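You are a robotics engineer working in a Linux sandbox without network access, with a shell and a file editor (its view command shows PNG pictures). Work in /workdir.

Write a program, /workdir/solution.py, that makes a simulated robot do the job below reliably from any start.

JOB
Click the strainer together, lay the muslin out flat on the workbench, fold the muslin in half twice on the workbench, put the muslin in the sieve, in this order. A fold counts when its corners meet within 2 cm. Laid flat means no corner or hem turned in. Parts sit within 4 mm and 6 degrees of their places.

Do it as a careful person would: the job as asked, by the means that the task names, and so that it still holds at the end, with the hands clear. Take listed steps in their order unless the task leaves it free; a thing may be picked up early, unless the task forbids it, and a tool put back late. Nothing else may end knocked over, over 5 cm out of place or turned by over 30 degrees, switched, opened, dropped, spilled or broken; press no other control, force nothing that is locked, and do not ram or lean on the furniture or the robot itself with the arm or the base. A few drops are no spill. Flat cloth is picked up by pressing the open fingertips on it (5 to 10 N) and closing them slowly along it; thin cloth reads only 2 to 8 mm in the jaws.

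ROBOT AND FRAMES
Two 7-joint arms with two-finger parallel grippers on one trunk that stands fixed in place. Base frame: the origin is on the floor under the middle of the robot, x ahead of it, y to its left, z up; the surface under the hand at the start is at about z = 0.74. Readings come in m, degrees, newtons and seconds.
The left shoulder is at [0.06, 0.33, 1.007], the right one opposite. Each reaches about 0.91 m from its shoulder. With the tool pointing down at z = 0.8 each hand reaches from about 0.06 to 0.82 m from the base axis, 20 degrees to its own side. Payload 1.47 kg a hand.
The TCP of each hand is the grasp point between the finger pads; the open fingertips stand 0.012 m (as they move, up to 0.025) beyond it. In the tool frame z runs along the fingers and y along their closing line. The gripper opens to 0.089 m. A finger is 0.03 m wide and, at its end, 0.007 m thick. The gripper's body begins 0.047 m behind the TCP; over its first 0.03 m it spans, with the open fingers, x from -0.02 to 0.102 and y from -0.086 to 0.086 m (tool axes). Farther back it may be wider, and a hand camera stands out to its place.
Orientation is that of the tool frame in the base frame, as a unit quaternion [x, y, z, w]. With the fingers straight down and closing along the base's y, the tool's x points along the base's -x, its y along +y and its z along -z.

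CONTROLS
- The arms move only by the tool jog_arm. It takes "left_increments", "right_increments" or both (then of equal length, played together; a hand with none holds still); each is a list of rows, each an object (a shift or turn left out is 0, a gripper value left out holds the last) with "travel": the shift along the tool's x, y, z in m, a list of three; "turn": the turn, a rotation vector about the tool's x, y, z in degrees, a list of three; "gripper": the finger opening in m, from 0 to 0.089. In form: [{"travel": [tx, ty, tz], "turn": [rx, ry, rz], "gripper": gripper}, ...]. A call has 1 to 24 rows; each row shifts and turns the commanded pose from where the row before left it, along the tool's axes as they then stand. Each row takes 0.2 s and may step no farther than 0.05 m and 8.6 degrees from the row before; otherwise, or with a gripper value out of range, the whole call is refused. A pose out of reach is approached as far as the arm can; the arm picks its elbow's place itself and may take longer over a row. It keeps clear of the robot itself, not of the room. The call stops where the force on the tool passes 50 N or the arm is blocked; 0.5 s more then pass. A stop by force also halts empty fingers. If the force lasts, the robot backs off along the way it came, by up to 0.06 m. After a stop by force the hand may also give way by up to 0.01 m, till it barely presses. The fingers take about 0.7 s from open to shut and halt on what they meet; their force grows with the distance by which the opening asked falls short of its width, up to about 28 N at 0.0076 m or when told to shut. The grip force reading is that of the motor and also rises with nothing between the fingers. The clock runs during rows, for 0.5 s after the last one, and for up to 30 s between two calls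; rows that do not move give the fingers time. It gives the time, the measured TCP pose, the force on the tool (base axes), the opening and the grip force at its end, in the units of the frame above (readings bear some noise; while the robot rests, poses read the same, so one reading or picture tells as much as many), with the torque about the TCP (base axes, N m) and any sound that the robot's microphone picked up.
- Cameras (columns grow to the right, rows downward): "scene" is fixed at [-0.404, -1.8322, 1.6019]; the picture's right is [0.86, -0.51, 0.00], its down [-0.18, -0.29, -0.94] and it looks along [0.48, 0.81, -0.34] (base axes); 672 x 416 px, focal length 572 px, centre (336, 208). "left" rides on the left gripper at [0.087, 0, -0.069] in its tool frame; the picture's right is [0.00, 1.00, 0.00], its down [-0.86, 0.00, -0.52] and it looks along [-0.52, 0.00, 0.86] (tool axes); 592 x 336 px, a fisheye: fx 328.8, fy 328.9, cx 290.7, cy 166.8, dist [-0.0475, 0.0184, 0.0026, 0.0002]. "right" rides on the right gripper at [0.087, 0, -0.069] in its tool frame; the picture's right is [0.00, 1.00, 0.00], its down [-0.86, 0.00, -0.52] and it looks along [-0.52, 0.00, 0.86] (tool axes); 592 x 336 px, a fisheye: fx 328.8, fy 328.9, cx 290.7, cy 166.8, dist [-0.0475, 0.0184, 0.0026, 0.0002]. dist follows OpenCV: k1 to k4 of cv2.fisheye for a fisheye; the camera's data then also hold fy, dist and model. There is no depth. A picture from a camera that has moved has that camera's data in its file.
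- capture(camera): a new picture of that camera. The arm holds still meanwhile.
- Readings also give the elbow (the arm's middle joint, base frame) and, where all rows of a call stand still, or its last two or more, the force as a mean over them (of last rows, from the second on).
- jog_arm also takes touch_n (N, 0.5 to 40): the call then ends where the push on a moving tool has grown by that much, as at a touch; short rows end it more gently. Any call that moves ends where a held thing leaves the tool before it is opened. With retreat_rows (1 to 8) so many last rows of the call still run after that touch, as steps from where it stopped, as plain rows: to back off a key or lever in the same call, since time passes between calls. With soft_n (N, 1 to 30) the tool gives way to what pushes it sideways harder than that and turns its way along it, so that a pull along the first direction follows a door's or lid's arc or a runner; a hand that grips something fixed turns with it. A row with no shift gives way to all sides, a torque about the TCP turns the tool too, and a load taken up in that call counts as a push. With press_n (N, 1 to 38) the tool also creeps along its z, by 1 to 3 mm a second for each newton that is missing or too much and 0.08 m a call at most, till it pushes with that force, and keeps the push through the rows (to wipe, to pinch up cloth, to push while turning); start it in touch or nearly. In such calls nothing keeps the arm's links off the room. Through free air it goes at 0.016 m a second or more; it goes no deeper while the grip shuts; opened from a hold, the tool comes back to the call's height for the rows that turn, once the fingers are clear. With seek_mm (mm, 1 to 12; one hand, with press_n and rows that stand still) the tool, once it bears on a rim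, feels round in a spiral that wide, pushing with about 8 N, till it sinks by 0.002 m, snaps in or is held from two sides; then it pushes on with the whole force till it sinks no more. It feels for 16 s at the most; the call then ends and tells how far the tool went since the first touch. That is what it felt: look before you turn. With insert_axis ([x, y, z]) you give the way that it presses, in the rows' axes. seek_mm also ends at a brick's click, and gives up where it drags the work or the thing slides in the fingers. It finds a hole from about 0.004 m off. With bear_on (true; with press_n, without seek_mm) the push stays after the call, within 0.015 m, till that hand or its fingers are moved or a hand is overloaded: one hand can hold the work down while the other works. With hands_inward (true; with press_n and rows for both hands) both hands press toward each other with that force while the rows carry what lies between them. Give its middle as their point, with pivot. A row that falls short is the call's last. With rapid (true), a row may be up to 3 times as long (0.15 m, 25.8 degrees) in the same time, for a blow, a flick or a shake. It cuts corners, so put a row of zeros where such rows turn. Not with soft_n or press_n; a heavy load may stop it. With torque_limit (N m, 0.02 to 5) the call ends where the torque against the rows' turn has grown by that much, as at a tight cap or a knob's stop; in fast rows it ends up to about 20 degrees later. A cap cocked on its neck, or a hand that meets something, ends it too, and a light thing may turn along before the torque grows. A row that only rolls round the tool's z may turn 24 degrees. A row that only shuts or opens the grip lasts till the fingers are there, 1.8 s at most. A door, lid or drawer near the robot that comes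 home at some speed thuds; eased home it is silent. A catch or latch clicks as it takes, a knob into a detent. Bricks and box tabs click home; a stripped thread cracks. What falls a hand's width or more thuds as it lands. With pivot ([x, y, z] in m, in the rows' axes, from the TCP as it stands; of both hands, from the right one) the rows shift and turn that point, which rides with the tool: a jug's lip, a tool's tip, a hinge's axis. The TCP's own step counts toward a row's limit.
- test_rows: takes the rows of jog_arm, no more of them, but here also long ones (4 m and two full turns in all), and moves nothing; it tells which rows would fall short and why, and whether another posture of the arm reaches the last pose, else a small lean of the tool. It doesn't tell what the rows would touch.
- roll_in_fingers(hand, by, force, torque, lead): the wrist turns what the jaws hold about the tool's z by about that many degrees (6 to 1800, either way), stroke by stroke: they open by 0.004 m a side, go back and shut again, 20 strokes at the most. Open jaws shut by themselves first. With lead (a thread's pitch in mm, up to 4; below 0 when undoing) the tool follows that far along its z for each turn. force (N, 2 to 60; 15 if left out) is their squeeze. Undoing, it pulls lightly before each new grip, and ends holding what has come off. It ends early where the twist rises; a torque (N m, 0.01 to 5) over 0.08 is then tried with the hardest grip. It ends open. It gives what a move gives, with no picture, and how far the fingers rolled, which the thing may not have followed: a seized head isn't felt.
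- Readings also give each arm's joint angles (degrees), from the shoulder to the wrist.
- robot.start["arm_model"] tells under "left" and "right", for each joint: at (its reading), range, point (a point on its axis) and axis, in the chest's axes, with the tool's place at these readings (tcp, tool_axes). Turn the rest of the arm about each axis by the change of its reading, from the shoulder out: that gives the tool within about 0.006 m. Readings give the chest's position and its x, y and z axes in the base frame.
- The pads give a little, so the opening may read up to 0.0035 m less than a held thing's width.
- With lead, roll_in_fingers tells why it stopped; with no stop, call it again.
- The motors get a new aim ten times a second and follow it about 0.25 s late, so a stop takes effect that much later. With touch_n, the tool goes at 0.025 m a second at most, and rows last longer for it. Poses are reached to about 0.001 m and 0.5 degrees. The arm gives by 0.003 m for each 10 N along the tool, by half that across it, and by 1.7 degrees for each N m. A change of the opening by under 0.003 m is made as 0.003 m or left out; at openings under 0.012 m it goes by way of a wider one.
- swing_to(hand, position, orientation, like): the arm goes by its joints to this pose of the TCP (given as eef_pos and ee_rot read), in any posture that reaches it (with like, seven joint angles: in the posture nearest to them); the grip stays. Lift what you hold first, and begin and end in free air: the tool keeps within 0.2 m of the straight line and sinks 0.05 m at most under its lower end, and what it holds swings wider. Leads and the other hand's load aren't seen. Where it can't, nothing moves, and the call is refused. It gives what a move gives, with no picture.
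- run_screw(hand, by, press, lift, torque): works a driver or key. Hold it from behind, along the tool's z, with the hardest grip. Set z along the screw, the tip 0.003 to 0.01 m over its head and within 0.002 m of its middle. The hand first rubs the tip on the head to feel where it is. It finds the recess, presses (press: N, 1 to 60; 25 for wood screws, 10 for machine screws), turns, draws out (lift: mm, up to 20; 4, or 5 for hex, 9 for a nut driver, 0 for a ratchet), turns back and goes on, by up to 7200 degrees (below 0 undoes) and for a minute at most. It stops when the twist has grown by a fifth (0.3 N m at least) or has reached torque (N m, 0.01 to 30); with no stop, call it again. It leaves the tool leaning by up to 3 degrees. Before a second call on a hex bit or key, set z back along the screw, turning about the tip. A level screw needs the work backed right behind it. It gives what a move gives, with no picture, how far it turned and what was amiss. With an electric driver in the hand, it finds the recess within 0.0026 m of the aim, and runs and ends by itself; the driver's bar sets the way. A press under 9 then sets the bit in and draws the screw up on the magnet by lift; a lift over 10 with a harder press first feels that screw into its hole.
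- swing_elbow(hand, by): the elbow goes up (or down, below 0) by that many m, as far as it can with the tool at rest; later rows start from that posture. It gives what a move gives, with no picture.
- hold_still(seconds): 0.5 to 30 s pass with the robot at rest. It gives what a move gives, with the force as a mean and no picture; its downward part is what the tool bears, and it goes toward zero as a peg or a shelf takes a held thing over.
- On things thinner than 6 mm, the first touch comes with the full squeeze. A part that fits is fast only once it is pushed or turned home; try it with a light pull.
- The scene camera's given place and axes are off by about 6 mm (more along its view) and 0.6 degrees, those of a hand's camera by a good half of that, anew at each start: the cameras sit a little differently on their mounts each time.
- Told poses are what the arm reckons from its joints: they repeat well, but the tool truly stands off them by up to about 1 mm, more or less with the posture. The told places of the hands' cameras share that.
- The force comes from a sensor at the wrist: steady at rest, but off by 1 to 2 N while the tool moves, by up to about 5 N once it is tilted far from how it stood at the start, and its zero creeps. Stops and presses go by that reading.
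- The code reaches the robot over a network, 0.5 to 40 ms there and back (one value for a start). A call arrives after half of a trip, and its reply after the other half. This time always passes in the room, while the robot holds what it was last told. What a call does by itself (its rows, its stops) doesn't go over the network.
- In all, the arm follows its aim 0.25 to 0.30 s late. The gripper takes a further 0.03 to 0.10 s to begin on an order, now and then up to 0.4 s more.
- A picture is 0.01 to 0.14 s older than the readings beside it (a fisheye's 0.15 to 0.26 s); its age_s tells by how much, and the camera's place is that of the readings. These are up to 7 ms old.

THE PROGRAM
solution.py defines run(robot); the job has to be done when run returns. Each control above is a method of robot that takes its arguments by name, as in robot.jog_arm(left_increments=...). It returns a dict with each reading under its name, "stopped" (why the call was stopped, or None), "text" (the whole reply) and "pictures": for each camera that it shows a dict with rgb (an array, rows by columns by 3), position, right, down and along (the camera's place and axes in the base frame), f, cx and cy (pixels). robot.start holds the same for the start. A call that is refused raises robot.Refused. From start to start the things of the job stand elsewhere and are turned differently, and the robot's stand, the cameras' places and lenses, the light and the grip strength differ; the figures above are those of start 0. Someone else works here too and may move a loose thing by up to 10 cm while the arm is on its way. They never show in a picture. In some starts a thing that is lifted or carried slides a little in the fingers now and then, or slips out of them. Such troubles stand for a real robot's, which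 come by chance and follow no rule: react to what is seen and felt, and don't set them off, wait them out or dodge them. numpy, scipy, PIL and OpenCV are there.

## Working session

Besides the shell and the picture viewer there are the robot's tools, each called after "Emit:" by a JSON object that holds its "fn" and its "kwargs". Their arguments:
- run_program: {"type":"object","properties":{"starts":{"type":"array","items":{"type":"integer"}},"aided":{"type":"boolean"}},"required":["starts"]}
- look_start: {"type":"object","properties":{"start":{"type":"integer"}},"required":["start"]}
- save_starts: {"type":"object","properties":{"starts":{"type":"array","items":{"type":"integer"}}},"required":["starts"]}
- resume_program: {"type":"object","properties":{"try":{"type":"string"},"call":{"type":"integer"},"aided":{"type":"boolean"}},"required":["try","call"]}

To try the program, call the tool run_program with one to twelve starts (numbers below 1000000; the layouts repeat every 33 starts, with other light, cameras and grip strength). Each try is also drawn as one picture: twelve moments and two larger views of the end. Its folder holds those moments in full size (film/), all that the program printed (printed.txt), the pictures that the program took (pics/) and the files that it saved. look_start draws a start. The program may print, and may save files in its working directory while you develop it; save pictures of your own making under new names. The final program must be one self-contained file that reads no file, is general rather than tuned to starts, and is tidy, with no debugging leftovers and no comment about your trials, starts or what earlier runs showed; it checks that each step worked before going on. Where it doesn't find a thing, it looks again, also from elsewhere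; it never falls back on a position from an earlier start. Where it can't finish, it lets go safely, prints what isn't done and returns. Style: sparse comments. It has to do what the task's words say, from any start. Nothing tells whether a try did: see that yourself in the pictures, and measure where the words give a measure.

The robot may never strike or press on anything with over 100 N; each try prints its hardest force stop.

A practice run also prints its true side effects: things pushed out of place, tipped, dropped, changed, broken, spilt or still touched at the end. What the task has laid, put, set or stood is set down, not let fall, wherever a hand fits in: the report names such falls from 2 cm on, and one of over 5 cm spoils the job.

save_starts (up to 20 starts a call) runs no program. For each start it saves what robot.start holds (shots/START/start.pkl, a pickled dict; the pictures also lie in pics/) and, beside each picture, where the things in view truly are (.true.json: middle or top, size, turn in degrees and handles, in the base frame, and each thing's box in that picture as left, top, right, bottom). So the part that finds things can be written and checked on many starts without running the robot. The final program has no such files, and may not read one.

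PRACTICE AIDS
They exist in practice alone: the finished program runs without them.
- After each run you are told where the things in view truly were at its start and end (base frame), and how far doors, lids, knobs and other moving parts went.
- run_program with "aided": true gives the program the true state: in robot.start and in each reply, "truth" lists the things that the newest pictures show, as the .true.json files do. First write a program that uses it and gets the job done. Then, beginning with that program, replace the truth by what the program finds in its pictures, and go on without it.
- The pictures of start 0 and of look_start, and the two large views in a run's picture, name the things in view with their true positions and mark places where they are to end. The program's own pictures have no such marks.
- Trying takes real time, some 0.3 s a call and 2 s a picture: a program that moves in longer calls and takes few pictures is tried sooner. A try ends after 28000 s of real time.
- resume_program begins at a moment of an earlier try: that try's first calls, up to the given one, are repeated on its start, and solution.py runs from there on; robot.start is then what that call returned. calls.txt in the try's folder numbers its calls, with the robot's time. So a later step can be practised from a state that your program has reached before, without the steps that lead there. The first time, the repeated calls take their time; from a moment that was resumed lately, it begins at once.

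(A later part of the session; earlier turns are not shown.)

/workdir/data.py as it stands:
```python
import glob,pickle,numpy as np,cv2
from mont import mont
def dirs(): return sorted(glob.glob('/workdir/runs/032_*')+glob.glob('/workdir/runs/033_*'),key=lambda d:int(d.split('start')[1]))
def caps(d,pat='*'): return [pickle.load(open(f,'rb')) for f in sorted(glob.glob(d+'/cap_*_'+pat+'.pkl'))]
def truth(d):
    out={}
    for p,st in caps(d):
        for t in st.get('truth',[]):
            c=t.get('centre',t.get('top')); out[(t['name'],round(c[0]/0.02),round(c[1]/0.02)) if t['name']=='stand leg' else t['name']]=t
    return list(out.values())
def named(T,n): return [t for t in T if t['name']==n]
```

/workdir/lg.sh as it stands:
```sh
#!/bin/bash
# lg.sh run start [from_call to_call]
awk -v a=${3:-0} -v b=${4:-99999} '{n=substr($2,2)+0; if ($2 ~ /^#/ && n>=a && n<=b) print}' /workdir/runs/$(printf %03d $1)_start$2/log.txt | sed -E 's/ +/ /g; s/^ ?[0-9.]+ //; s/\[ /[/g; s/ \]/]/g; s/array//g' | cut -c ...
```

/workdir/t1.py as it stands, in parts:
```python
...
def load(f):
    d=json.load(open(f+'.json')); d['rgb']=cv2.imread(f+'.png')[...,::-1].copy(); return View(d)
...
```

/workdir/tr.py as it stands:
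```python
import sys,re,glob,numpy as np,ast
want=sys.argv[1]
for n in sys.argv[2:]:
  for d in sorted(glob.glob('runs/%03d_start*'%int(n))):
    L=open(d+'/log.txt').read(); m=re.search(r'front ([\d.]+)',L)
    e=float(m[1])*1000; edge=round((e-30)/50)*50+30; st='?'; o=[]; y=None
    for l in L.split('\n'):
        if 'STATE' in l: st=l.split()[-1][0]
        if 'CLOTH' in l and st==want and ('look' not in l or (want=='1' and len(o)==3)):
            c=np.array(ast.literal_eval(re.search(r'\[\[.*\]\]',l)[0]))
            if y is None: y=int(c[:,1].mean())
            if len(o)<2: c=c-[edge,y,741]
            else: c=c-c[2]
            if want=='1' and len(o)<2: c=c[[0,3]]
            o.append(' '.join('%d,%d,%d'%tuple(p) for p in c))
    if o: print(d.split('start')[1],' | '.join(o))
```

```bash
cd /workdir; cat t19.py; python3 t19.py 63 161 351 s361 s365 372 416 s425 s429 436
```

```text
# top views of cloth looks:  t19.py run start id_of_right_picture...   (s<id> = scene picture, r<id> raw)
import sys
from vt import *
n,s=map(int,sys.argv[1:3]); r=Run.__new__(Run)
r.d=sorted(glob.glob('/workdir/runs/%03d_start%d'%(n,s)))[0]; r.cam={h:Camera() for h in HANDS}
r.files={int(os.path.basename(f).split('_')[1]):f for f in glob.glob(r.d+'/cap_*.pkl')}
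ims=[]; P=400
for a in sys.argv[3:]:
    if a[0] in 'sr':
        p,st=pickle.load(open(r.files[int(a[1:])],'rb')); im=np.array(p['rgb'])[...,::-1].astype(np.uint8)
        im=im[40:340,200:500] if a[0]=='s' else im[:,128:464]
        ims.append(label(cv2.resize(im,(P,P),interpolation=cv2.INTER_CUBIC),a)); continue
    v=r.view(int(a)); t=[t for t in v.truth if t['name']=='muslin']
    c=np.array(t[0]['centre']) if t else v.pose()[0]+v.pose()[1][:,2]*(v.pose()[0][2]-BENCH)/-v.pose()[1][2,2]
    k=0.46/P; ij=np.moveaxis(np.mgrid[:P,:P],0,-1); uv=v.project(xyz(c[:2]-(ij-P/2)*k,BENCH+0.002)).astype(np.float32)
    im=cv2.remap(v.rgb[...,::-1].astype(np.uint8),uv[...,0],uv[...,1],cv2.INTER_CUBIC)
    for i,q in enumerate(t[0]['own_corners'] if t else []):
        x,y=((c[:2]-q[:2])/k+P/2).astype(int)[::-1]; cv2.circle(im,(int(x),int(y)),2,(0,0,255),-1); cv2.putText(im,str(i),(int(x)+4,int(y)),0,0.4,(255,0,0),1)
    ims.append(label(im,a))
W=min(len(ims),4 if len(ims)!=6 and len(ims)!=5 else 3)
while len(ims)%W: ims.append(ims[0]*0)
cv2.imwrite('tmp/a.png',np.vstack([np.hstack(ims[i:i+W]) for i in range(0,len(ims),W)]))
```

View /workdir/tmp/a.png

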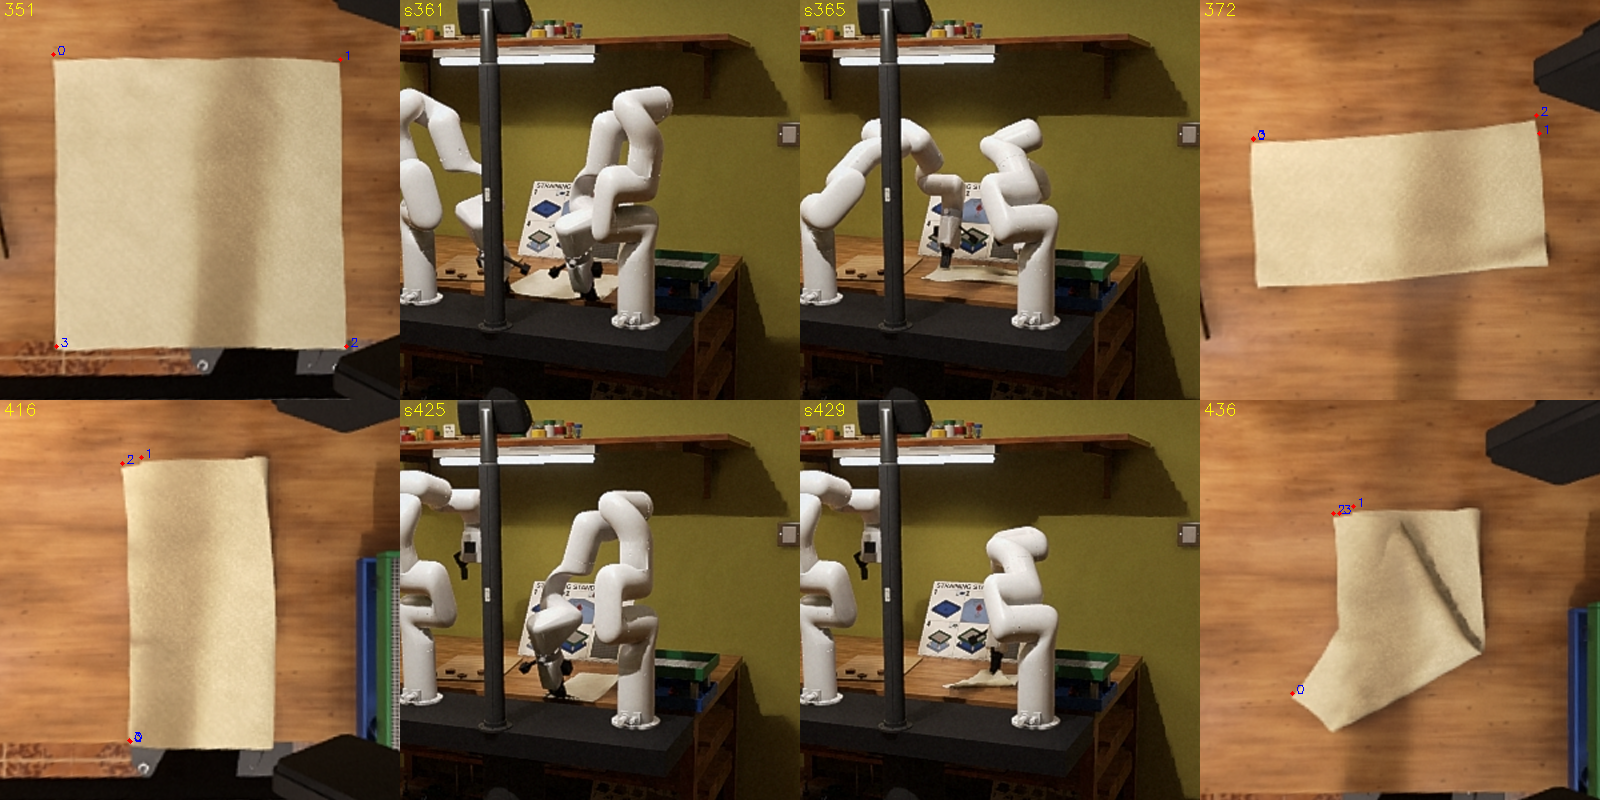

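```bash
cd /workdir; cat > raw.py <<'E'
# raw.py run start:id ...
import sys,glob,pickle,cv2,numpy as np
n=int(sys.argv[1]); ims=[]
for a in sys.argv[2:]:
    s,i=a.split(':'); f=glob.glob('runs/%03d_start%s/cap_%03d_*.pkl'%(n,s,int(i)))[0]
    im=np.ascontiguousarray(np.array(pickle.load(open(f,'rb'))[0]['rgb'])[...,::-1].astype(np.uint8)); im=cv2.resize(im,(592,336))
    cv2.putText(im,a,(5,20),0,0.6,(0,255,255),2); ims.append(im)
W=3 if len(ims)>4 else 2
while len(ims)%W: ims.append(ims[0]*0)
cv2.imwrite('tmp/a.png',np.vstack([np.hstack(ims[i:i+W]) for i in range(0,len(ims),W)]))
E
python3 raw.py 63 161:364 146:336 137:395 139:385 142:325 164:327
```

```text
(no output)
```

View /workdir/tmp/a.png

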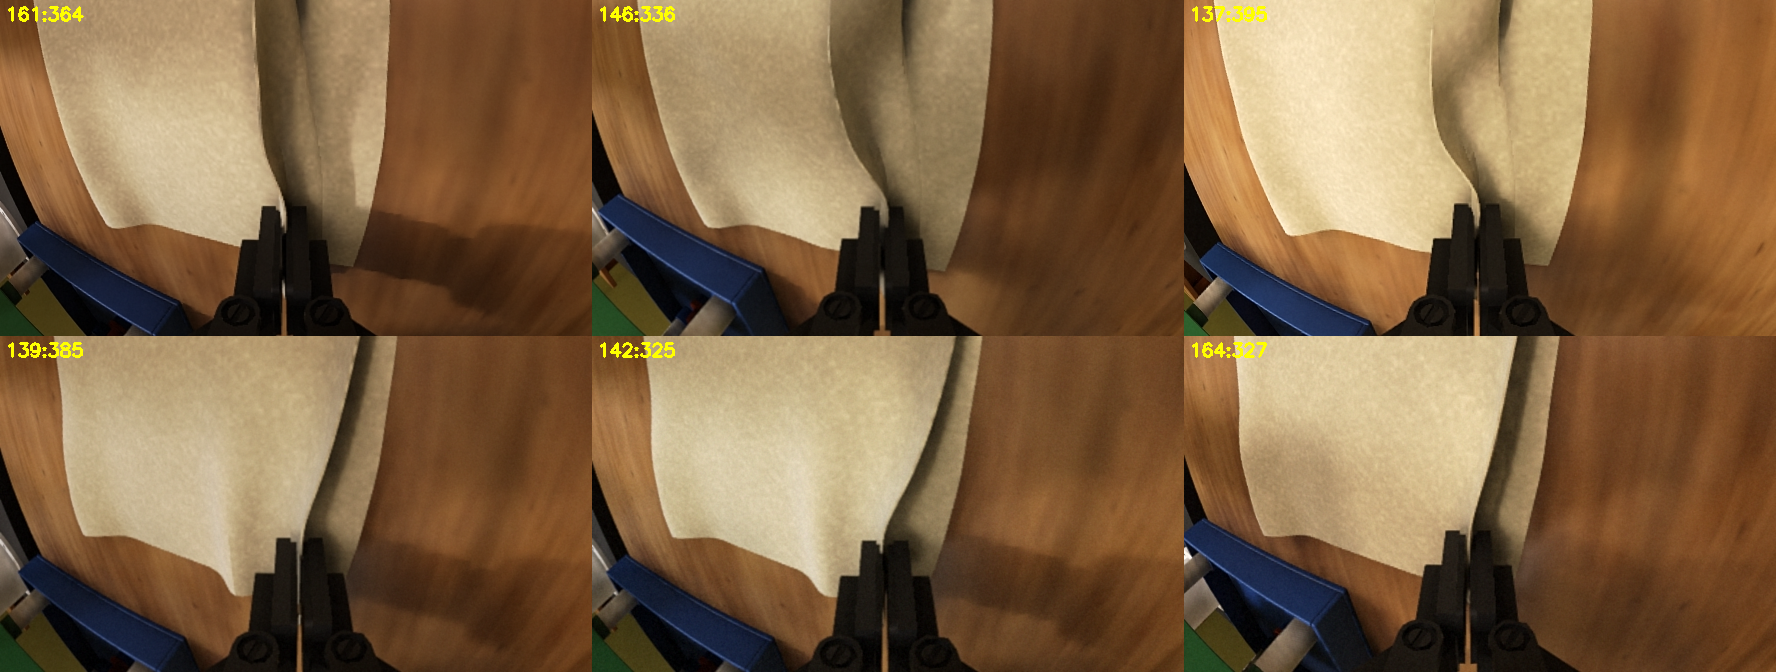

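```bash
cd /workdir; python3 tr.py 1 063 | cut -c1-200; W=220 ./lg.sh 63 154 356 450 | grep -v ' \. [lr] '; python3 t19.py 63 154 356 378 389 405
```

```text
137 -4,2,0 -3,4,1 | -7,1,7 -7,1,12 | -14,-1,22 3,-18,-4 0,0,0 -6,-4,20 | 19,-1,1 2,-19,0 0,0,0 19,-1,0
138 -6,0,0 -3,3,0 | -12,-4,7 -9,-1,11 | -26,-10,33 -1,-11,0 0,0,0 2,-6,25 | 11,-3,6 -1,-11,-1 0,0,0 14,-1,0
139 -4,1,0 -5,1,1 | -8,0,5 -7,0,13 | -9,-1,11 -1,-9,-1 0,0,0 -3,-4,14 | -9,0,2 -3,-8,-1 0,0,0 -2,-1,1
142 -2,0,0 -2,-1,1 | -8,-1,7 -6,-3,11 | -8,-3,17 0,-9,-1 0,0,0 -5,-8,17 | -6,-1,2 0,-9,-1 0,0,0 0,-4,1
146 1,2,0 -2,4,1 | 1,3,0 -1,4,8 | -21,0,6 4,-20,0 0,0,0 -10,-1,12 | -21,-1,1 3,-21,0 0,0,0 -8,0,1
148 -4,0,0 -5,-3,1 | -8,-2,10 -8,-4,13 | -9,-3,20 -2,-10,0 0,0,0 -7,-8,24 | -3,-1,3 -2,-10,0 0,0,0 3,-4,2
150 -11,-5,-1 -9,-1,0 | -13,-7,9 -12,-4,12 | -30,-4,32 -1,-6,0 0,0,0 2,-4,28 | 12,1,3 -1,-6,0 0,0,0 16,3,1
154 -1,2,0 0,-2,1 | -3,1,0 -1,-2,1 | -329,-1,-5 0,-8,-5 0,0,0 -328,-4,-4 | -330,-1,-5 0,-8,-5 0,0,0 -329,-4,-4 | -330,-1,-5 0,-8,-5 0,0,0 -329,-4,-4 | -330,-1,-6 0,-8,-5 0,0,0 -328,-4,-4 | -329,0,-5 0
156 -1,0,0 1,-1,1 | -7,-1,7 -3,-2,12 | -2,3,13 4,-9,-1 0,0,0 1,-1,14 | 1,3,1 4,-9,-1 0,0,0 7,-1,1
161 -2,1,0 -1,2,0 | -5,2,0 -5,1,7 | -207,48,0 7,-23,0 0,0,0 -6,-5,11 | -207,48,0 7,-23,0 0,0,0 0,-6,1
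164 -1,3,0 0,2,1 | -9,1,4 -7,0,8 | -9,-3,20 -1,-12,0 0,0,0 -2,-8,20 | -2,-2,3 0,-13,0 0,0,0 6,-6,2
#356 CLOTH look [0.517 -0.002] [0.336 0.166] yaw 88.6 area 0.502 [4. 7. 4. 4.] [[606, 163, 741], [590, -169, 741], [598, -170, 746], [604, 162, 742]] top 0.757 open 0.51 sides [332 9 332 2]
#356 STATE 1
#356 line up [-0.0807 -0.0679 0.] 91.35319519042969
#367 CLOTH look [0.481 0.006] [0.333 0.169] yaw -1.0 area 0.503 [4. 6. 8. 6.] [[323, 92, 741], [652, 77, 741], [652, 85, 747], [324, 88, 742]] top 0.757 open 0.5 sides [329 10 328 4]
#367 line up [-0.0443 -0.0763 0.] 0.9710235595703125
#378 CLOTH look [0.444 -0.07] [0.326 0.167] yaw 0.4 area 0.493 [1. 1. 7. 9.] [[279, 14, 741], [604, 8, 741], [604, 16, 746], [280, 10, 742]] top 0.756 open 0.49 sides [325 9 324 4]
#378 line up [-0.002 -0.0009 0.] -0.381966233253479
#378 fold [([0.5869, -0.043 , 0.74])] 20
#381 CLOTH before scoop [[279, 14, 741], [604, 8, 741], [604, 16, 746], [280, 10, 742]] top 0.756 open 0.49 sides [325 9 324 4]
#387 CLOTH snap [[277, 13, 741], [604, 8, 741], [604, 16, 746], [279, 10, 742]] top 0.756 open 0.49 sides [327 9 325 4]
#387 PRINT trying again: the muslin is not in the fingers
#394 CLOTH look [0.441 -0.069] [0.32 0.168] yaw 0.5 area 0.484 [0. 2. 6. 6.] [[270, 13, 740], [602, 7, 741], [602, 15, 747], [272, 10, 741]] top 0.756 open 0.51 sides [332 10 330 4]
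#405 CLOTH look [0.498 -0.069] [0.332 0.166] yaw 0.0 area 0.502 [2. 4. 2. 4.] [[334, 14, 741], [665, 8, 741], [665, 16, 746], [336, 11, 742]] top 0.756 open 0.51 sides [331 9 329 4]
#405 STATE 1
#405 line up [-0.06 0. 0.] 0.0
#418 CLOTH look [0.445 -0.07] [0.326 0.168] yaw 0.0 area 0.496 [2. 2. 8. 6.] [[279, 15, 741], [608, 8, 741], [608, 16, 746], [280, 12, 742]] top 0.756 open 0.52 sides [329 9 328 3]
#418 line up [-0.004 -0.003 0.] 0.0
#418 fold [([0.5915, -0.041 , 0.74])] 20
#421 CLOTH before scoop [[279, 15, 741], [608, 8, 741], [608, 16, 746], [280, 12, 742]] top 0.756 open 0.52 sides [329 9 328 3]
#427 CLOTH snap [[278, 15, 741], [608, 8, 741], [608, 16, 746], [279, 12, 742]] top 0.756 open 0.52 sides [330 9 329 3]
#427 PRINT trying again: the muslin is not in the fingers
#434 CLOTH look [0.441 -0.067] [0.32 0.168] yaw 0.4 area 0.485 [0. 2. 4. 6.] [[270, 16, 740], [603, 8, 741], [603, 16, 746], [272, 12, 741]] top 0.756 open 0.53 sides [333 9 331 5]
#445 CLOTH look [0.499 -0.069] [0.334 0.166] yaw 0.0 area 0.504 [3. 4. 3. 6.] [[335, 15, 741], [665, 9, 741], [665, 17, 746], [336, 12, 742]] top 0.756 open 0.52 sides [330 9 329 3]
#445 STATE 1
#445 line up [-0.0604 -0.001 0.] 0.0Traceback (most recent call last):
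  File "/workdir/t19.py", line 13, in <module>
    v=r.view(int(a)); t=[t for t in v.truth if t['name']=='muslin']
  File "/workdir/vt.py", line 37, in view
    p,st=pickle.load(open(s.files[i],'rb')); h=s.files[i][:-4].split('_')[-1]
                          ~~~~~~~^^^
KeyError: 389
```

View /workdir/tmp/a.png

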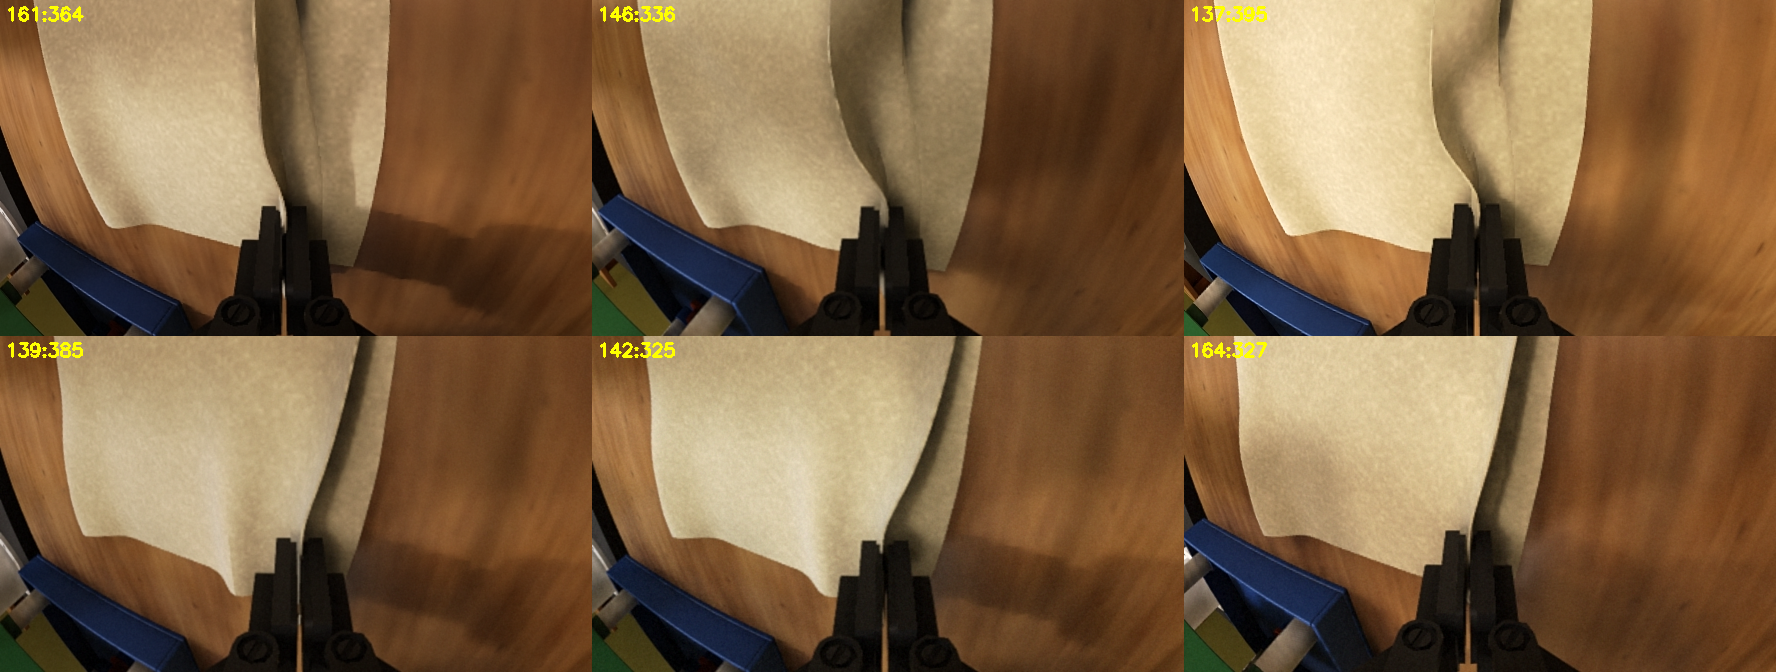

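```bash
cd /workdir; for s in 137 138 150 148 146 156 139 142 164; do echo -n "$s: "; ./lg.sh 63 $s | grep ' fold ' | tr '\n' ' '; echo; done; python3 raw.py 63 137:437 138:372 150:394 148:428 146:378 156:413 139:427 142:367 164:369
```

```text
137: #382 fold [([0.6381, 0.135 , 0.74]), ([0.6312, -0.145 , 0.74])] 17 #425 fold [([0.6361, -0.043 , 0.74])] 11 
138: #317 fold [([0.6416, 0.143 , 0.74]), ([0.6291, -0.139 , 0.74])] 17 #360 fold [([0.6386, -0.027 , 0.74])] 8 
150: #339 fold [([0.689, 0.139, 0.74]), ([0.6777, -0.143 , 0.74])] 5 #382 fold [([0.6858, -0.039 , 0.74])] -1 
148: #373 fold [([0.589, 0.176, 0.74]), ([0.5815, -0.106 , 0.74])] 20 #416 fold [([0.5833, 0.024 , 0.74])] 14 
146: #323 fold [([0.5869, 0.133 , 0.74]), ([0.5805, -0.147 , 0.74])] 20 #366 fold [([0.5905, -0.025 , 0.74])] 17 
156: #358 fold [([0.5908, 0.142 , 0.74]), ([0.5805, -0.139 , 0.74])] 20 #401 fold [([0.5909, -0.025 , 0.74])] 17 
139: #372 fold [([0.5397, 0.141 , 0.74]), ([0.532, -0.141, 0.74])] 20 #415 fold [([0.5347, -0.041 , 0.74])] 20 
142: #312 fold [([0.5382, 0.141 , 0.74]), ([0.5318, -0.141 , 0.74])] 20 #355 fold [([0.5347, -0.039 , 0.74])] 20 
164: #314 fold [([0.5385, 0.175 , 0.74]), ([0.5307, -0.107 , 0.74])] 20 #357 fold [([0.5342, 0.02 , 0.74])] 20 
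```

View /workdir/tmp/a.png

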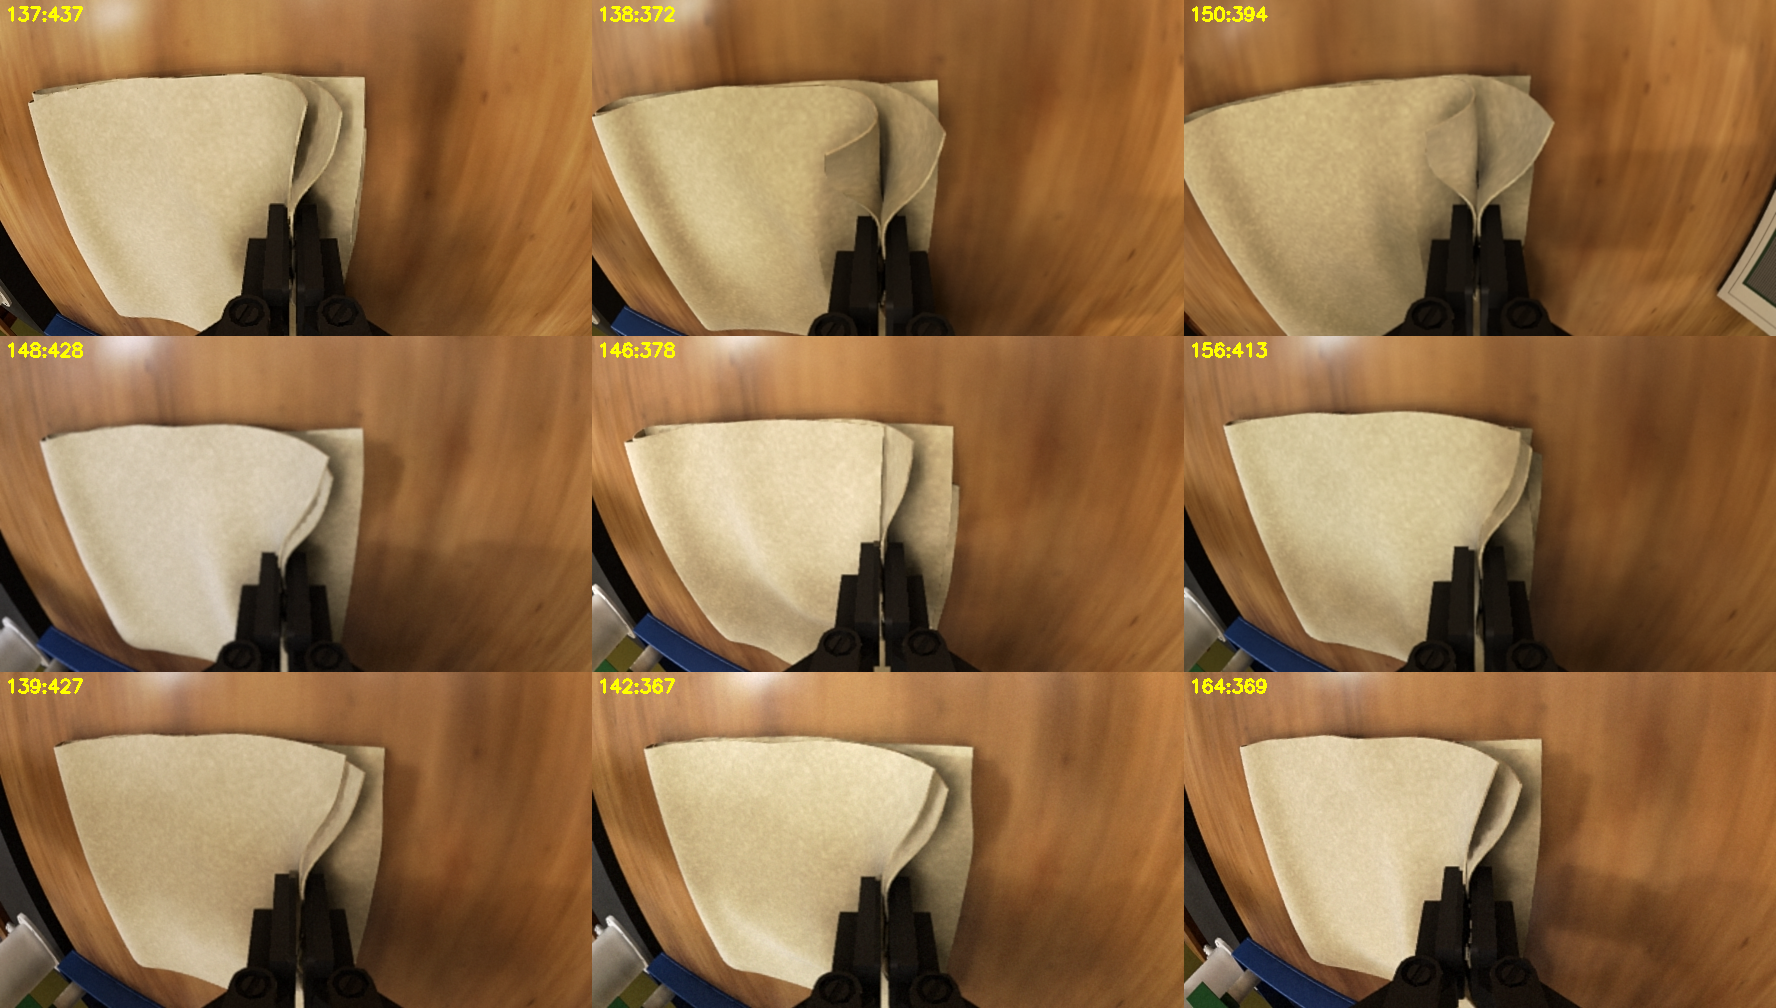

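```bash
cd /workdir; W=190 ./lg.sh 63 152 120 330 | grep -v ' \. [lr] ' | grep -v 'CHECK basin' | head -50; cat src/c_find.py | sed -n 95,214p
```

```text
#122 picked 0.0215
#122 carry [[523, 434, 829], [545, 380, 845], [562, 327, 845], [569, 277, 829], [563, 230, 829], [543, 187, 850], [510, 147, 856], [467, 110, 856]]
#126 CHECK leg [0.433 0.083 0.839] err [0.7 -0.2 -0.5] tilt 0/0 m 0.00 in hand
#128 first stop [-0.1309 -0.6387 1.6]
#130 !! ['heard: snap']
#130 pressed [0.0691 -1.2387 0.2] True
#140 refit [0.4047 0.2786 0.751] 90 1.81 free [0.4047 0.2785 0.7512] 90 1.81
#140 CHECK leg [0.405 0.279 0.751] err [-0.3 0.6 -0.] tilt 90/90 m 1.81
#140 plan leg None [(([0.3977, 0.2787, 0.7675]), 0, 179, 0), (([0.4643, 0.5265, 0.7685]), 0, -150, 0)]
#143 before pick [-1.7748 0.1401 0.] 0.7168674698795181
#146 picked 0.0215
#146 carry [[398, 279, 811], [483, 304, 811], [523, 342, 845], [512, 393, 845], [483, 449, 811], [467, 502, 789]]
#157 refit [0.4705 0.5295 0.751] 90 1.75 free [0.4705 0.5296 0.7524] 90 1.76
#157 CHECK leg [0.47 0.529 0.751] err [-0.5 0.5 0.] tilt 90/90 m 1.75
#157 plan leg 4 [(([0.4577, 0.5222, 0.7708]), 45, -150, 0), (([0.5823, 0.0661, 0.8018]), 45, 45, 8)]
#163 before pick [0.244 0.1054 0.] 0.9130434782608695
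#166 picked 0.0215
#166 carry [[458, 522, 792], [514, 488, 851], [561, 452, 854], [593, 412, 857], [607, 367, 861], [607, 317, 866], [598, 266, 870], [587, 214, 857], [581, 163, 860], [579, 114, 860], [582, 66
#168 !! ['left hand out of reach, approached as far as the arm can: row 10 (row 10: joint 7 at its end (1 is at the shoulder); short by 0.012 m and 4.0 degrees)']
#169 PRINT trying again: swing_to was refused: it found no way there; nothing moved
#174 !! ['left hand out of reach, approached as far as the arm can: row 19 (row 19: joint 5, 6 at its end (1 is at the shoulder); short by 0.009 m and 4.0 degre']
#204 CHECK plug [0.537 0.165 0.754] err [-0.2 0.7 0.5] tilt 113/113 m 1.49
#204 CHECK leg [0.58 0.293 0.76] err [-0.1 0. -0.] tilt 90/90 m 1.55
#221 refit [0.5372 0.1643 0.7535] 113 1.71 free [0.5372 0.1644 0.7539] 118 1.85
#221 CHECK plug [0.537 0.164 0.754] err [0.2 0.3 0.5] tilt 113/113 m 1.71
#221 plan plug None [(([0.5372, 0.1614, 0.7744]), 45, -89, 8), (([0.462 , 0.5095, 0.7704]), 16, -60, 0)]
#227 before pick [-0.0996 -0.5207 0.] 0.7752808988764045
#230 picked 0.0203
#230 carry [[537, 161, 804], [551, 213, 805], [561, 264, 826], [563, 313, 847], [555, 360, 849], [538, 404, 845], [512, 447, 802], [479, 489, 800]]
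#241 refit [0.4697 0.4955 0.7568] 52 1.72 free [0.4696 0.4958 0.7563] 46 1.86
#241 CHECK plug [0.47 0.496 0.757] err [-0.3 0.5 0.8] tilt 52/51 m 1.72
#241 plan plug 0 [(([0.4806, 0.4763, 0.7785]), 30, -60, 0), (([0.5155, 0.0017, 0.7938]), 22, -120, 0)]
#245 before pick [0.1529 -0.1079 0.] 0.6309523809523809
#248 picked 0.0109
#248 carry [[481, 476, 799], [503, 430, 818], [523, 384, 826], [540, 338, 827], [551, 291, 837], [558, 243, 830], [558, 196, 818], [553, 148, 836], [544, 99, 845], [530, 51, 814], [515, 2, 8
#252 CHECK plug [0.515 -0.002 0.814] err [0.8 1.4 2.] tilt 0/4 m 0.00 in hand
#254 first stop [0.9132 0.994 8.7298]
#256 !! ['heard: snap']
#256 pressed [0.6132 -0.806 1.2298] True
#264 refit [0.5793 0.293 0.76] 90 1.67 free [0.5791 0.293 0.7617] 90 1.68
#264 CHECK leg [0.579 0.293 0.76] err [-0.7 0. -0.] tilt 90/90 m 1.67
#264 plan leg None [(([0.5536, 0.3211, 0.7841]), 30, 132, 30), (([0.4785, 0.6619, 0.7761]), 30, 135, 0)]
#267 before pick [-0.0414 -0.0384 0.] 0.927536231884058
#270 picked 0.0199
#270 carry [[554, 321, 857], [546, 367, 857], [548, 415, 857], [562, 466, 857], [578, 517, 857], [580, 565, 856], [556, 607, 796], [508, 644, 797]]
#271 !! ['stopped in row 3 (left hand): the held thing left the tool; the commanded pose is now the measured one']
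#271 PRINT trying again: stopped in row 3 (left hand): the held thing left the tool; the commanded pose is now the measured one
#302 CHECK leg [0.583 0.292 0.76] err [0.6 0.7 -0.] tilt 90/90 m 1.47
#321 refit [0.5824 0.2917 0.76] 90 1.62 free [0.582 0.2918 0.7625] 90 1.72
#321 CHECK leg [0.582 0.292 0.76] err [0.4 0.7 -0.] tilt 90/90 m 1.62
    def climb(body):
        for step in (0.002, 0.002, 0.001, 0.001, 0.0005, 0.0003):
            moves = lattice(*[[-step, 0, step]] * 3)
            body = max((rated(body.moved(xyz(m, 0), UP * m[2] * 500)) for m in moves), key=lambda b: b.match)
        return body

    starts = [basin]
    if rough := find_square(BASIN, [after], BENCH, 'xyw', blockers):
        rough = Body(BASIN, rough.p, spin(basin.yaw + wrap(rough.yaw - basin.yaw, 90)))
        shifts = lattice(np.arange(-4, 5, 2), np.arange(-24, 25, 2), [0]) / 1000
        starts.append(max((rated(rough.moved(rough.R @ shift)) for shift in shifts), key=lambda b: b.match))
    best = max(map(climb, starts), key=lambda b: b.match)
    return best if best.match > 0.45 else None


def find_board(views, tray, basin):
    """The board near the tray; whatever is much paler than wood is left out."""
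    def pattern(q):
        out = (np.abs(q) - PLANK.points[-1])[..., :2].max(-1)
        ring = norm(q[:, :, None] - RINGS).min(-1)
        return [(np.abs(out + 0.008) < 0.007, np.abs(out - 0.008) < 0.007), ((ring > 0.019) & (ring < 0.026), ring < 0.017)]

    maps = top_views(views, 'tan', BOARD + 0.003, [tray, basin])
    away = ramp(norm(GRID[::2, ::2] - tray.p[:2]), 0.2, 1.2)
    score, yaw, xy = match_pattern(np.where(maps < 0.99, maps, np.nan), pattern, range(-60, 61, 3), away)
    return fit(Body(PLANK, xyz(xy, BENCH), spin(yaw)), views, 'xyw', (5, 2.5), [tray, basin]) if score > 0.15 else None


def find_rim(views, axis, within, span, blockers):
    """Where the bench ends along x (axis 0) or y (axis 1): the straight edge that all views put in one place."""
    steps = 0
    for colour in ('tone', 'pale'):
        maps = np.moveaxis(top_views(views, colour, BENCH, blockers), 1 + axis, 1)
        across = CORNER[1 - axis] + CELL * np.arange(maps.shape[2])
        maps = maps[:, :, (across > span[0]) & (across < span[1])]
        steps = steps + np.abs(ndimage.gaussian_filter(maps, (0, 1, 6), (0, 1, 0), truncate=2.5))
    seen = np.isfinite(steps).sum(0) > 1
    score = np.sqrt(np.minimum(agreed(steps, 2), 0.2)).sum(1) / (seen.sum(1) + 10)
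    along = CORNER[axis] + CELL * np.arange(len(score))
    i = np.where((along > within[0]) & (along < within[1]), score, 0).argmax()
    a, b, c = score[i - 1:i + 2] ** 2
    if b < 0.01:
        raise Failed('the edge of the workbench is not seen')
    log('rim', np.round(score[i], 2), np.round(np.where((along > within[0]) & (along < within[1]) & (abs(along - along[i]) > 0.008), score, 0).max(), 2))  #D
    return along[i] + CELL * np.clip((c - a) / max(4 * b - 2 * a - 2 * c, 1e-9), -1, 1)


def coverage(body, views, blockers):
    """How well the body's colour fills its silhouette and stops there."""
    scores = []
    for view in views:
        inside = np.zeros(view.rgb.shape[:2], np.uint8)
        for piece in body.kind.pieces:
            fill_hull(inside, view.project(body.place(piece)), 1)
        shown = view.visible(blockers) > 0
        if (shown & (inside > 0)).sum() > max(60, 0.7 * inside.sum()):
            colour = view.plastic if body.kind is LEG else view.red
            width = 2 * round(0.008 * view.f[0] / norm(view.pose()[0] - body.centre)) + 3
            around = cv2.dilate(inside, np.ones((width, width))) > cv2.dilate(inside, np.ones((3, 3)))
            scores.append(colour[shown & (inside > 0)].mean() - colour[shown & around].sum() / inside.sum())
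    return np.mean(scores) if scores else 0.0


def resting(kind, xy, tilt, direction, support):
    R = turn(np.cross(UP, toward(direction)) * tilt)
    return Body(kind, xyz(xy[:2] - R[:2, 2] * kind.length / 2, support - (kind.points @ R[2]).min()), R)


def best_fit(guesses, views, blockers):
    """The guess that fits best when slid about on its support; its match then includes the coverage."""
    bodies = [fit(guess, views, 'xyw' if guess.tilt > 1 else 'xy', (8, 4, 2), blockers) for guess in guesses]
    for body in bodies:
        body.match += coverage(body, views, blockers)
    return max(bodies, key=lambda body: body.match)


def find_parts(kind, views, blockers, floor):
    """All loose legs or plugs that the views show, the surest first."""
    found = []
    for z in (BENCH + 0.078, BENCH + 0.018) if kind is LEG else (BENCH + 0.018,):
        seen = agreed(top_views(views, 'plastic' if kind is LEG else 'red', z, blockers), 2)
        smooth = cv2.GaussianBlur(seen, (0, 0), 2.5)
        labels = ndimage.label(smooth > 0.1)[0]
        score = (smooth - 1.5 * cv2.GaussianBlur(seen, (0, 0), 14)) * (cv2.dilate(floor, disc(0.02)) < BENCH + 0.04)
        for xy in peaks(score, 0.12, 0.03, 8):
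            blob = GRID[labels == sample(labels, np.round(cell_of(xy)))]
            if np.ptp(blob, axis=0).max() > 0.2 or any(norm(xyz(xy, z) - other.centre) < 0.025 for other in found):
                continue
            if kind is PLUG:
                attitudes = [(tilt, a) for tilt in kind.rests for a in range(0, 360 if tilt else 1, 60)]
            elif z > BENCH + 0.05:
                attitudes = [(0, 0)]
            else:
                xy = blob.mean(0)
                along = heading(np.linalg.svd(blob - xy, full_matrices=False)[2][0])
                attitudes = [(90, along), (90, along + 180)]
            support = min(sample(floor, cell_of(xy)), BOARD)
            body = best_fit([resting(kind, xy, *attitude, support) for attitude in attitudes], views, blockers)
            if body.match > (0.55 if body.tilt < 1 else 0.85):
                found.append(body)
    found.sort(key=lambda body: -body.match)
    return [a for i, a in enumerate(found) if all(norm(a.centre - b.centre) > 0.02 for b in found[:i])]


def refit_part(part, views, blockers, supports):
    """The part as close views show it, or None if it is no longer there."""
    kind, xy, along = part.kind, part.centre, heading(part.axis)
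    if kind is PLUG:
        attitudes = [(tilt, along + a) for tilt in kind.rests for a in range(0, 360 if tilt else 1, 45)]
    else:
        attitudes = [(0, 0)] if part.tilt < 30 else [(90, along), (90, along + 180)]
    best = best_fit([resting(kind, xy, *a, z) for a in attitudes for z in supports], views, blockers)
    best = best_fit([best], views, blockers)
    free = fit(best, views, 'xyzuvw' if best.tilt > 1 else 'xyz', (8, 4, 2), blockers)
    free.match += coverage(free, views, blockers)
    log('refit', best.centre, round(best.tilt), round(best.match, 2), 'free', free.centre, round(free.tilt), round(free.match, 2))  #D
    best = free if free.match > best.match + 0.25 else best
    return best if best.match > 0.55 else None
```

```bash
cd /workdir; W=150 ./lg.sh 63 152 158 176; echo; n=$(./lg.sh 63 137 | grep -m1 refused | cut -d' ' -f1 | tr -d '#'); W=190 ./lg.sh 63 137 $((n-13)) $((n+3))
```

```text
#158 . l [0.4613 0.4899 0.9995] [-17 -8 -4 120 -1 68 -75] F [0.2, 0.0, -0.2] g 0.0889 0.1 
#159 . l [0.42 0.3296 1.0707] [0 -23 0 123 0 80 0] F [0.4, 0.1, 0.1] g 0.0889 0.0 
#160 . l [0.4572 0.5224 0.9304] [-40 -17 15 165 -1 -14 7] F [0.7, 0.0, 0.5] g 0.0889 0.1 
#161 . l [0.4581 0.5223 0.8409] [-50 9 31 164 16 -38 -9] F [0.4, -0.1, 0.3] g 0.0889 0.0 
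#163 before pick [0.244 0.1054 0.] 0.9130434782608695
#164 . l [0.4582 0.522 0.8405] [-50 9 31 164 18 -38 -10] F [0.2, -0.3, 0.2] g 0.0382 0.1 
#165 . l [0.4577 0.5219 0.7717] [-46 30 26 159 16 -54 -15] F [0.3, -0.1, 0.2] g 0.0382 0.0 {'touch_n': 6}
#166 . l [0.4574 0.522 0.7715] [-46 31 26 159 16 -55 -14] F [0.5, -0.3, 0.5] g 0.0215 27.6 
#166 picked 0.0215
#166 carry [[458, 522, 792], [514, 488, 851], [561, 452, 854], [593, 412, 857], [607, 367, 861], [607, 317, 866], [598, 266, 870], [587, 214, 857], [5
#167 . l [0.6074 0.3301 0.8645] [3 31 23 114 95 -47 -140] F [0.5, 0.1, 0.0] g 0.0215 27.8 
#168 . l [0.5875 0.2156 0.8567] [0 48 46 102 91 -73 -175] F [0.5, 0.2, 0.1] g 0.0215 28.3 
#168 !! ['left hand out of reach, approached as far as the arm can: row 10 (row 10: joint 7 at its end (1 is at the shoulder); short by 0.012 m and 4.
#169 . l [0.5539 0.2387 0.9998] [-10 28 56 103 107 -74 -152] F [0.8, 0.2, -0.1] g 0.0215 28.4 
#169 PRINT trying again: swing_to was refused: it found no way there; nothing moved
#170 . l [0.5538 0.238 0.8807] [-3 38 47 114 95 -69 -132] F [0.8, 0.3, -0.1] g 0.0215 27.5 {'touch_n': 3}
#171 . l [0.5531 0.2389 0.7935] [1 48 40 116 84 -69 -120] F [0.4, 0.0, 1.1] g 0.0215 28.1 {'touch_n': 3}
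#172 . l [0.5527 0.2381 0.7934] [2 48 40 116 84 -69 -120] F [0.5, 0.3, 0.3] g 0.0355 0.0 
#173 . l [0.5529 0.2387 0.8739] [-2 38 46 114 95 -68 -131] F [0.4, 0.2, 0.3] g 0.0355 0.0 
#174 . l [0.4292 0.132 1.087] [57 30 -33 65 176 -95 -79] F [0.4, 0.1, 0.0] g 0.0889 0.0 
#174 !! ['left hand out of reach, approached as far as the arm can: row 19 (row 19: joint 5, 6 at its end (1 is at the shoulder); short by 0.009 m and
#175 . l [0.4196 0.33 1.0698] [0 -23 0 123 0 80 0] F [0.3, 0.1, 0.1] g 0.0889 0.0 
#176 . l [0.4192 0.1219 1.1037] [-3 -5 41 98 -14 96 123] F [0.5, 0.2, 0.3] g 0.0889 0.0 

#55 . l [0.4645 -0.073 0.9599] [8 27 46 92 -20 71 133] F [-0.2, -0.1, -0.1] g 0.0888 0.1 
#58 . l [0.4641 -0.0729 0.9601] [-6 38 68 91 -36 76 22] F [-0.3, -0.2, 0.0] g 0.0888 0.1 
#61 . l [0.4643 -0.073 0.9601] [-10 54 86 89 -53 87 -89] F [-0.3, -0.2, 0.0] g 0.0888 0.0 
#63 CHECK basin [0.466 -0.072 0.758] err [0.7 0.4 0.] tilt 0/0 yaw -0.5 m 0.99 [0.9951 -3.3706 -2.4072 0.3144 -0.325 0.316]
#63 CHECK basin [0.466 -0.072 0.758] err [0.7 0.4 0.] tilt 0/0 yaw -0.5 m 0.99
#66 . l [0.4561 0.0082 1.0006] [-29 50 97 100 -49 89 -92] F [0.2, 0.1, -0.4] g 0.0888 0.0 
#66 PRINT trying again: swing_to was refused: it found no way there; nothing moved
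#67 . l [0.4306 0.0836 1.0699] [-53 6 97 100 -17 90 50] F [-0.3, -0.2, 0.0] g 0.0888 0.1 
#68 . l [0.4178 0.1206 1.104] [-68 9 114 98 -23 100 132] F [0.0, -0.1, -0.1] g 0.0888 0.2 
```

```bash
cd /workdir; ls runs/063_start152/cap_* | sed 's/.*cap_//; s/.pkl//' | awk -F_ '$1>330 && $1<400' | tr '\n' ' '; cat vt.py | sed -n 20,70p; sed -n 1,130p src/b_view.py
```

```text
336_left 339_left 345_left 356_left 359_left 362_left 365_left 368_left 371_left 374_left 376_right 379_left 382_left 385_left 388_left 391_left 394_left 397_left def crop(v,b,f=None,size=0.06,px=300):
    uv=v.project(b.centre); k=size*330/norm(v.pose()[0]-b.centre); z=px/2/k
    im=(v.rgb[...,::-1] if f is None else np.dstack([np.clip(getattr(v,f)*200,0,255)]*3)).astype(np.uint8).copy()
    M=np.array([[z,0,px/2-uv[0]*z],[0,z,px/2-uv[1]*z]]); im=cv2.warpAffine(im,M,(px,px),flags=cv2.INTER_CUBIC)
    for u in v.project(b.place(v.outline(b)[0])): cv2.circle(im,tuple(((M@np.r_[u,1])*16).astype(int).tolist()),10,(255,200,0),-1,cv2.LINE_AA,4)
    return im
log=check=cloth=lambda *a:None
import os,re
class Run:
    def __init__(s,n,start=None):
        s.d=sorted(glob.glob('/workdir/runs/%03d_start%s'%(n,'*' if start is None else start)))[0]; s.cam={h:Camera() for h in HANDS}
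        s.files={int(os.path.basename(f).split('_')[1]):f for f in glob.glob(s.d+'/cap_*.pkl')}; s.ids=sorted(s.files); s.log=open(s.d+'/log.txt').read()
        for h in HANDS:
            k=[i for i in s.ids if h in os.path.basename(s.files[i])]
            if k: s.view(k[0])
        for h,m in zip(('right','left'),re.findall(r'CHECK basin.* m \S+ \[(.*)\]',s.log)): s.cam[h].offset=np.array(m.split(),float)*[.001,.001,.001,1,1,1]
    def view(s,i):
        p,st=pickle.load(open(s.files[i],'rb')); h=s.files[i][:-4].split('_')[-1]
        v=View(p,s.cam[h],np.array(st[h+'_eef_pos']),Rotation.from_quat(st[h+'_ee_rot']).as_matrix(),st[h+'_opening']); v.truth=st.get('truth',[]); v.i=i; return v
    def views(s,a,b): return [s.view(i) for i in s.ids if a<=i<=b]
def label(im,t):
    im=np.ascontiguousarray(im); cv2.putText(im,str(t),(3,15),0,0.55,(0,255,255),1); return im
def fake_rig():
    from truth import start
    class R_: pass
    r=R_(); r.start=start(0); return Rig(r)
def rebuild(r):
    rig=fake_rig(); b=Bench(rig)
    R=[r.view(i) for i in r.ids if 'right' in r.files[i][-10:]][:5]; L=[r.view(i) for i in r.ids if 'left' in r.files[i][-10:]]
    V=L[:7]; b.basin=b.home=find_square(BASIN,R,BENCH,'xyw'); b.tray=find_square(TRAY,V,BOARD,'xyzw'); b.board=find_board(V,b.tray,b.basin); b.map_floor(V,R); b.take_stock(V)
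    return rig,b,L
def showmap(b,k=0,extra=()):
    im=cv2.applyColorMap(np.uint8(np.clip((b.maps[k]-0.73)*2500,0,255)),cv2.COLORMAP_TURBO)
    for p in extra: cv2.circle(im,tuple(cell_of(p).round().astype(int).tolist()),1,(255,255,255),-1)
    return np.ascontiguousarray(im[20:380,300:760][::-1,::-1])
# ---------------------------------------------------------------- seeing

def ramp(x, low, high):
    return np.clip((x - low) / (high - low), 0, 1).astype(np.float32)


def sample(image, uv, outside=0.0):
    flat = np.reshape(uv, (-1, 2))
    values = ndimage.map_coordinates(image, [flat[:, 1], flat[:, 0]], order=1, cval=outside)
    return values.reshape(np.shape(uv)[:-1])


def fill_hull(image, points, value):
    hull = cv2.convexHull(np.round(np.clip(points, -4000, 4000) * 16).astype(np.int32))
    cv2.fillConvexPoly(image, hull, value, shift=4)


class Camera:
    """What has been learnt about a hand camera: its offset on the mount and how it renders the wood."""

    def __init__(self):
        self.offset = np.zeros(6)
        self.wood = None


class View:
    """A fisheye picture with its camera and the hand that took it."""

    def __init__(self, picture, camera, tcp, tool, opening):
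        self.rgb = np.asarray(picture['rgb'], np.float32)
        self.camera, self.tcp, self.tool, self.opening = camera, tcp, tool, opening
        self.told = np.array(picture['position'], float), np.array([picture[k] for k in ('right', 'down', 'along')]).T
        self.f = np.array([picture['f'], picture['fy']])
        self.c = np.array([picture['cx'], picture['cy']])
        self.lens = np.r_[np.array(picture['dist'])[::-1], 1]
        if camera.wood is None:
            camera.wood = self.wood_tint()

    def pose(self):
        p, R = self.told
        return p + R @ self.camera.offset[:3], R @ turn(self.camera.offset[3:])

    def project(self, points):
        p, R = self.pose()
        q = (np.asarray(points, float) - p) @ R
        r = np.maximum(norm(q[..., :2]), 1e-9)
        angle = np.minimum(np.arctan2(r, q[..., 2]), 1.6)
        return q[..., :2] * (angle * np.polyval(self.lens, angle ** 2) / r)[..., None] * self.f + self.c

    @cached_property
    def clear(self):
        """1 where the fingers do not hide the scene."""
        mask = np.zeros(self.rgb.shape[:2], np.float32)
        mask[2:-2, 2:-2] = 1
        inner, end = self.opening / 2 - 0.004, tip(self.opening)
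        for side in (-1, 1):
            finger = np.r_[lattice([-0.017, 0.017], [side * inner, side * (inner + 0.015)], [end + 0.004]),
                           lattice([-0.019, 0.019], [side * inner, side * (inner + 0.030)], [end - 0.060])]
            fill_hull(mask, self.project(finger @ self.tool.T + self.tcp), 0)
        return mask

    @cached_property
    def tint(self):
        """Blue against red, and green against both."""
        r, g, b = np.moveaxis(np.log(cv2.GaussianBlur(self.rgb, (0, 0), 0.7) + 6), 2, 0)
        return b - r, g - (r + b) / 2

    def wood_tint(self):
        pale, green = self.tint
        warm = (pale < -0.55) & (green > 0) & (green < 0.2) & (self.rgb[..., 0] > np.median(self.rgb[..., 0]))
        return np.median(pale[warm]), np.median(green[warm])

    @cached_property
    def pale(self):
        return self.tint[0] - self.camera.wood[0]

    @cached_property
    def greenish(self):
        return self.tint[1] - self.camera.wood[1]

    @cached_property
    def blue(self):
        return ramp(self.pale, 0.5, 1.3) * ramp(self.rgb[..., 2], 4, 14)

    @cached_property
    def green(self):
        return ramp(self.greenish + self.pale / 2, 0.15, 0.65) * ramp(self.greenish, 0.0, 0.12)

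    @cached_property
    def red(self):
        return ramp(-self.greenish - self.pale / 2, 0.10, 0.60)

    @cached_property
    def light(self):
        return cv2.GaussianBlur(self.rgb[..., 2], (0, 0), 0.7) / np.float32(np.percentile(self.rgb[..., 0], 75))

    @cached_property
    def white(self):
        return ramp(self.pale, 0, 0.9) * ramp(self.light, 0.1, 0.4) * ramp(-self.pale, -1.6, -1.1)

    @cached_property
    def plastic(self):
        return ramp(self.pale, 0.35, 0.70) * ramp(self.light, 0.3, 0.6) * ramp(-self.pale, -1.45, -1.15)

    @cached_property
    def tan(self):
        return ramp(self.pale, -0.1, 0.5)

    @cached_property
    def cloth(self):
        return ramp(self.pale + 2 * self.greenish, 0.15, 0.50)

    @cached_property
    def yellow(self):
        return self.greenish - self.pale / 2

    @cached_property
    def tone(self):
        return np.log(self.rgb[..., 1] + 6)

    @cached_property
    def detail(self):
        """The blue channel without its soft shadows."""
        level = np.log(cv2.GaussianBlur(self.rgb[..., 2], (0, 0), 0.8) + 10) + self.pale / 2
        return level - cv2.GaussianBlur(level, (0, 0), 3)

    def visible(self, blockers=()):
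        mask = self.clear.copy()
        for body in blockers:
            for piece in body.kind.pieces:
```

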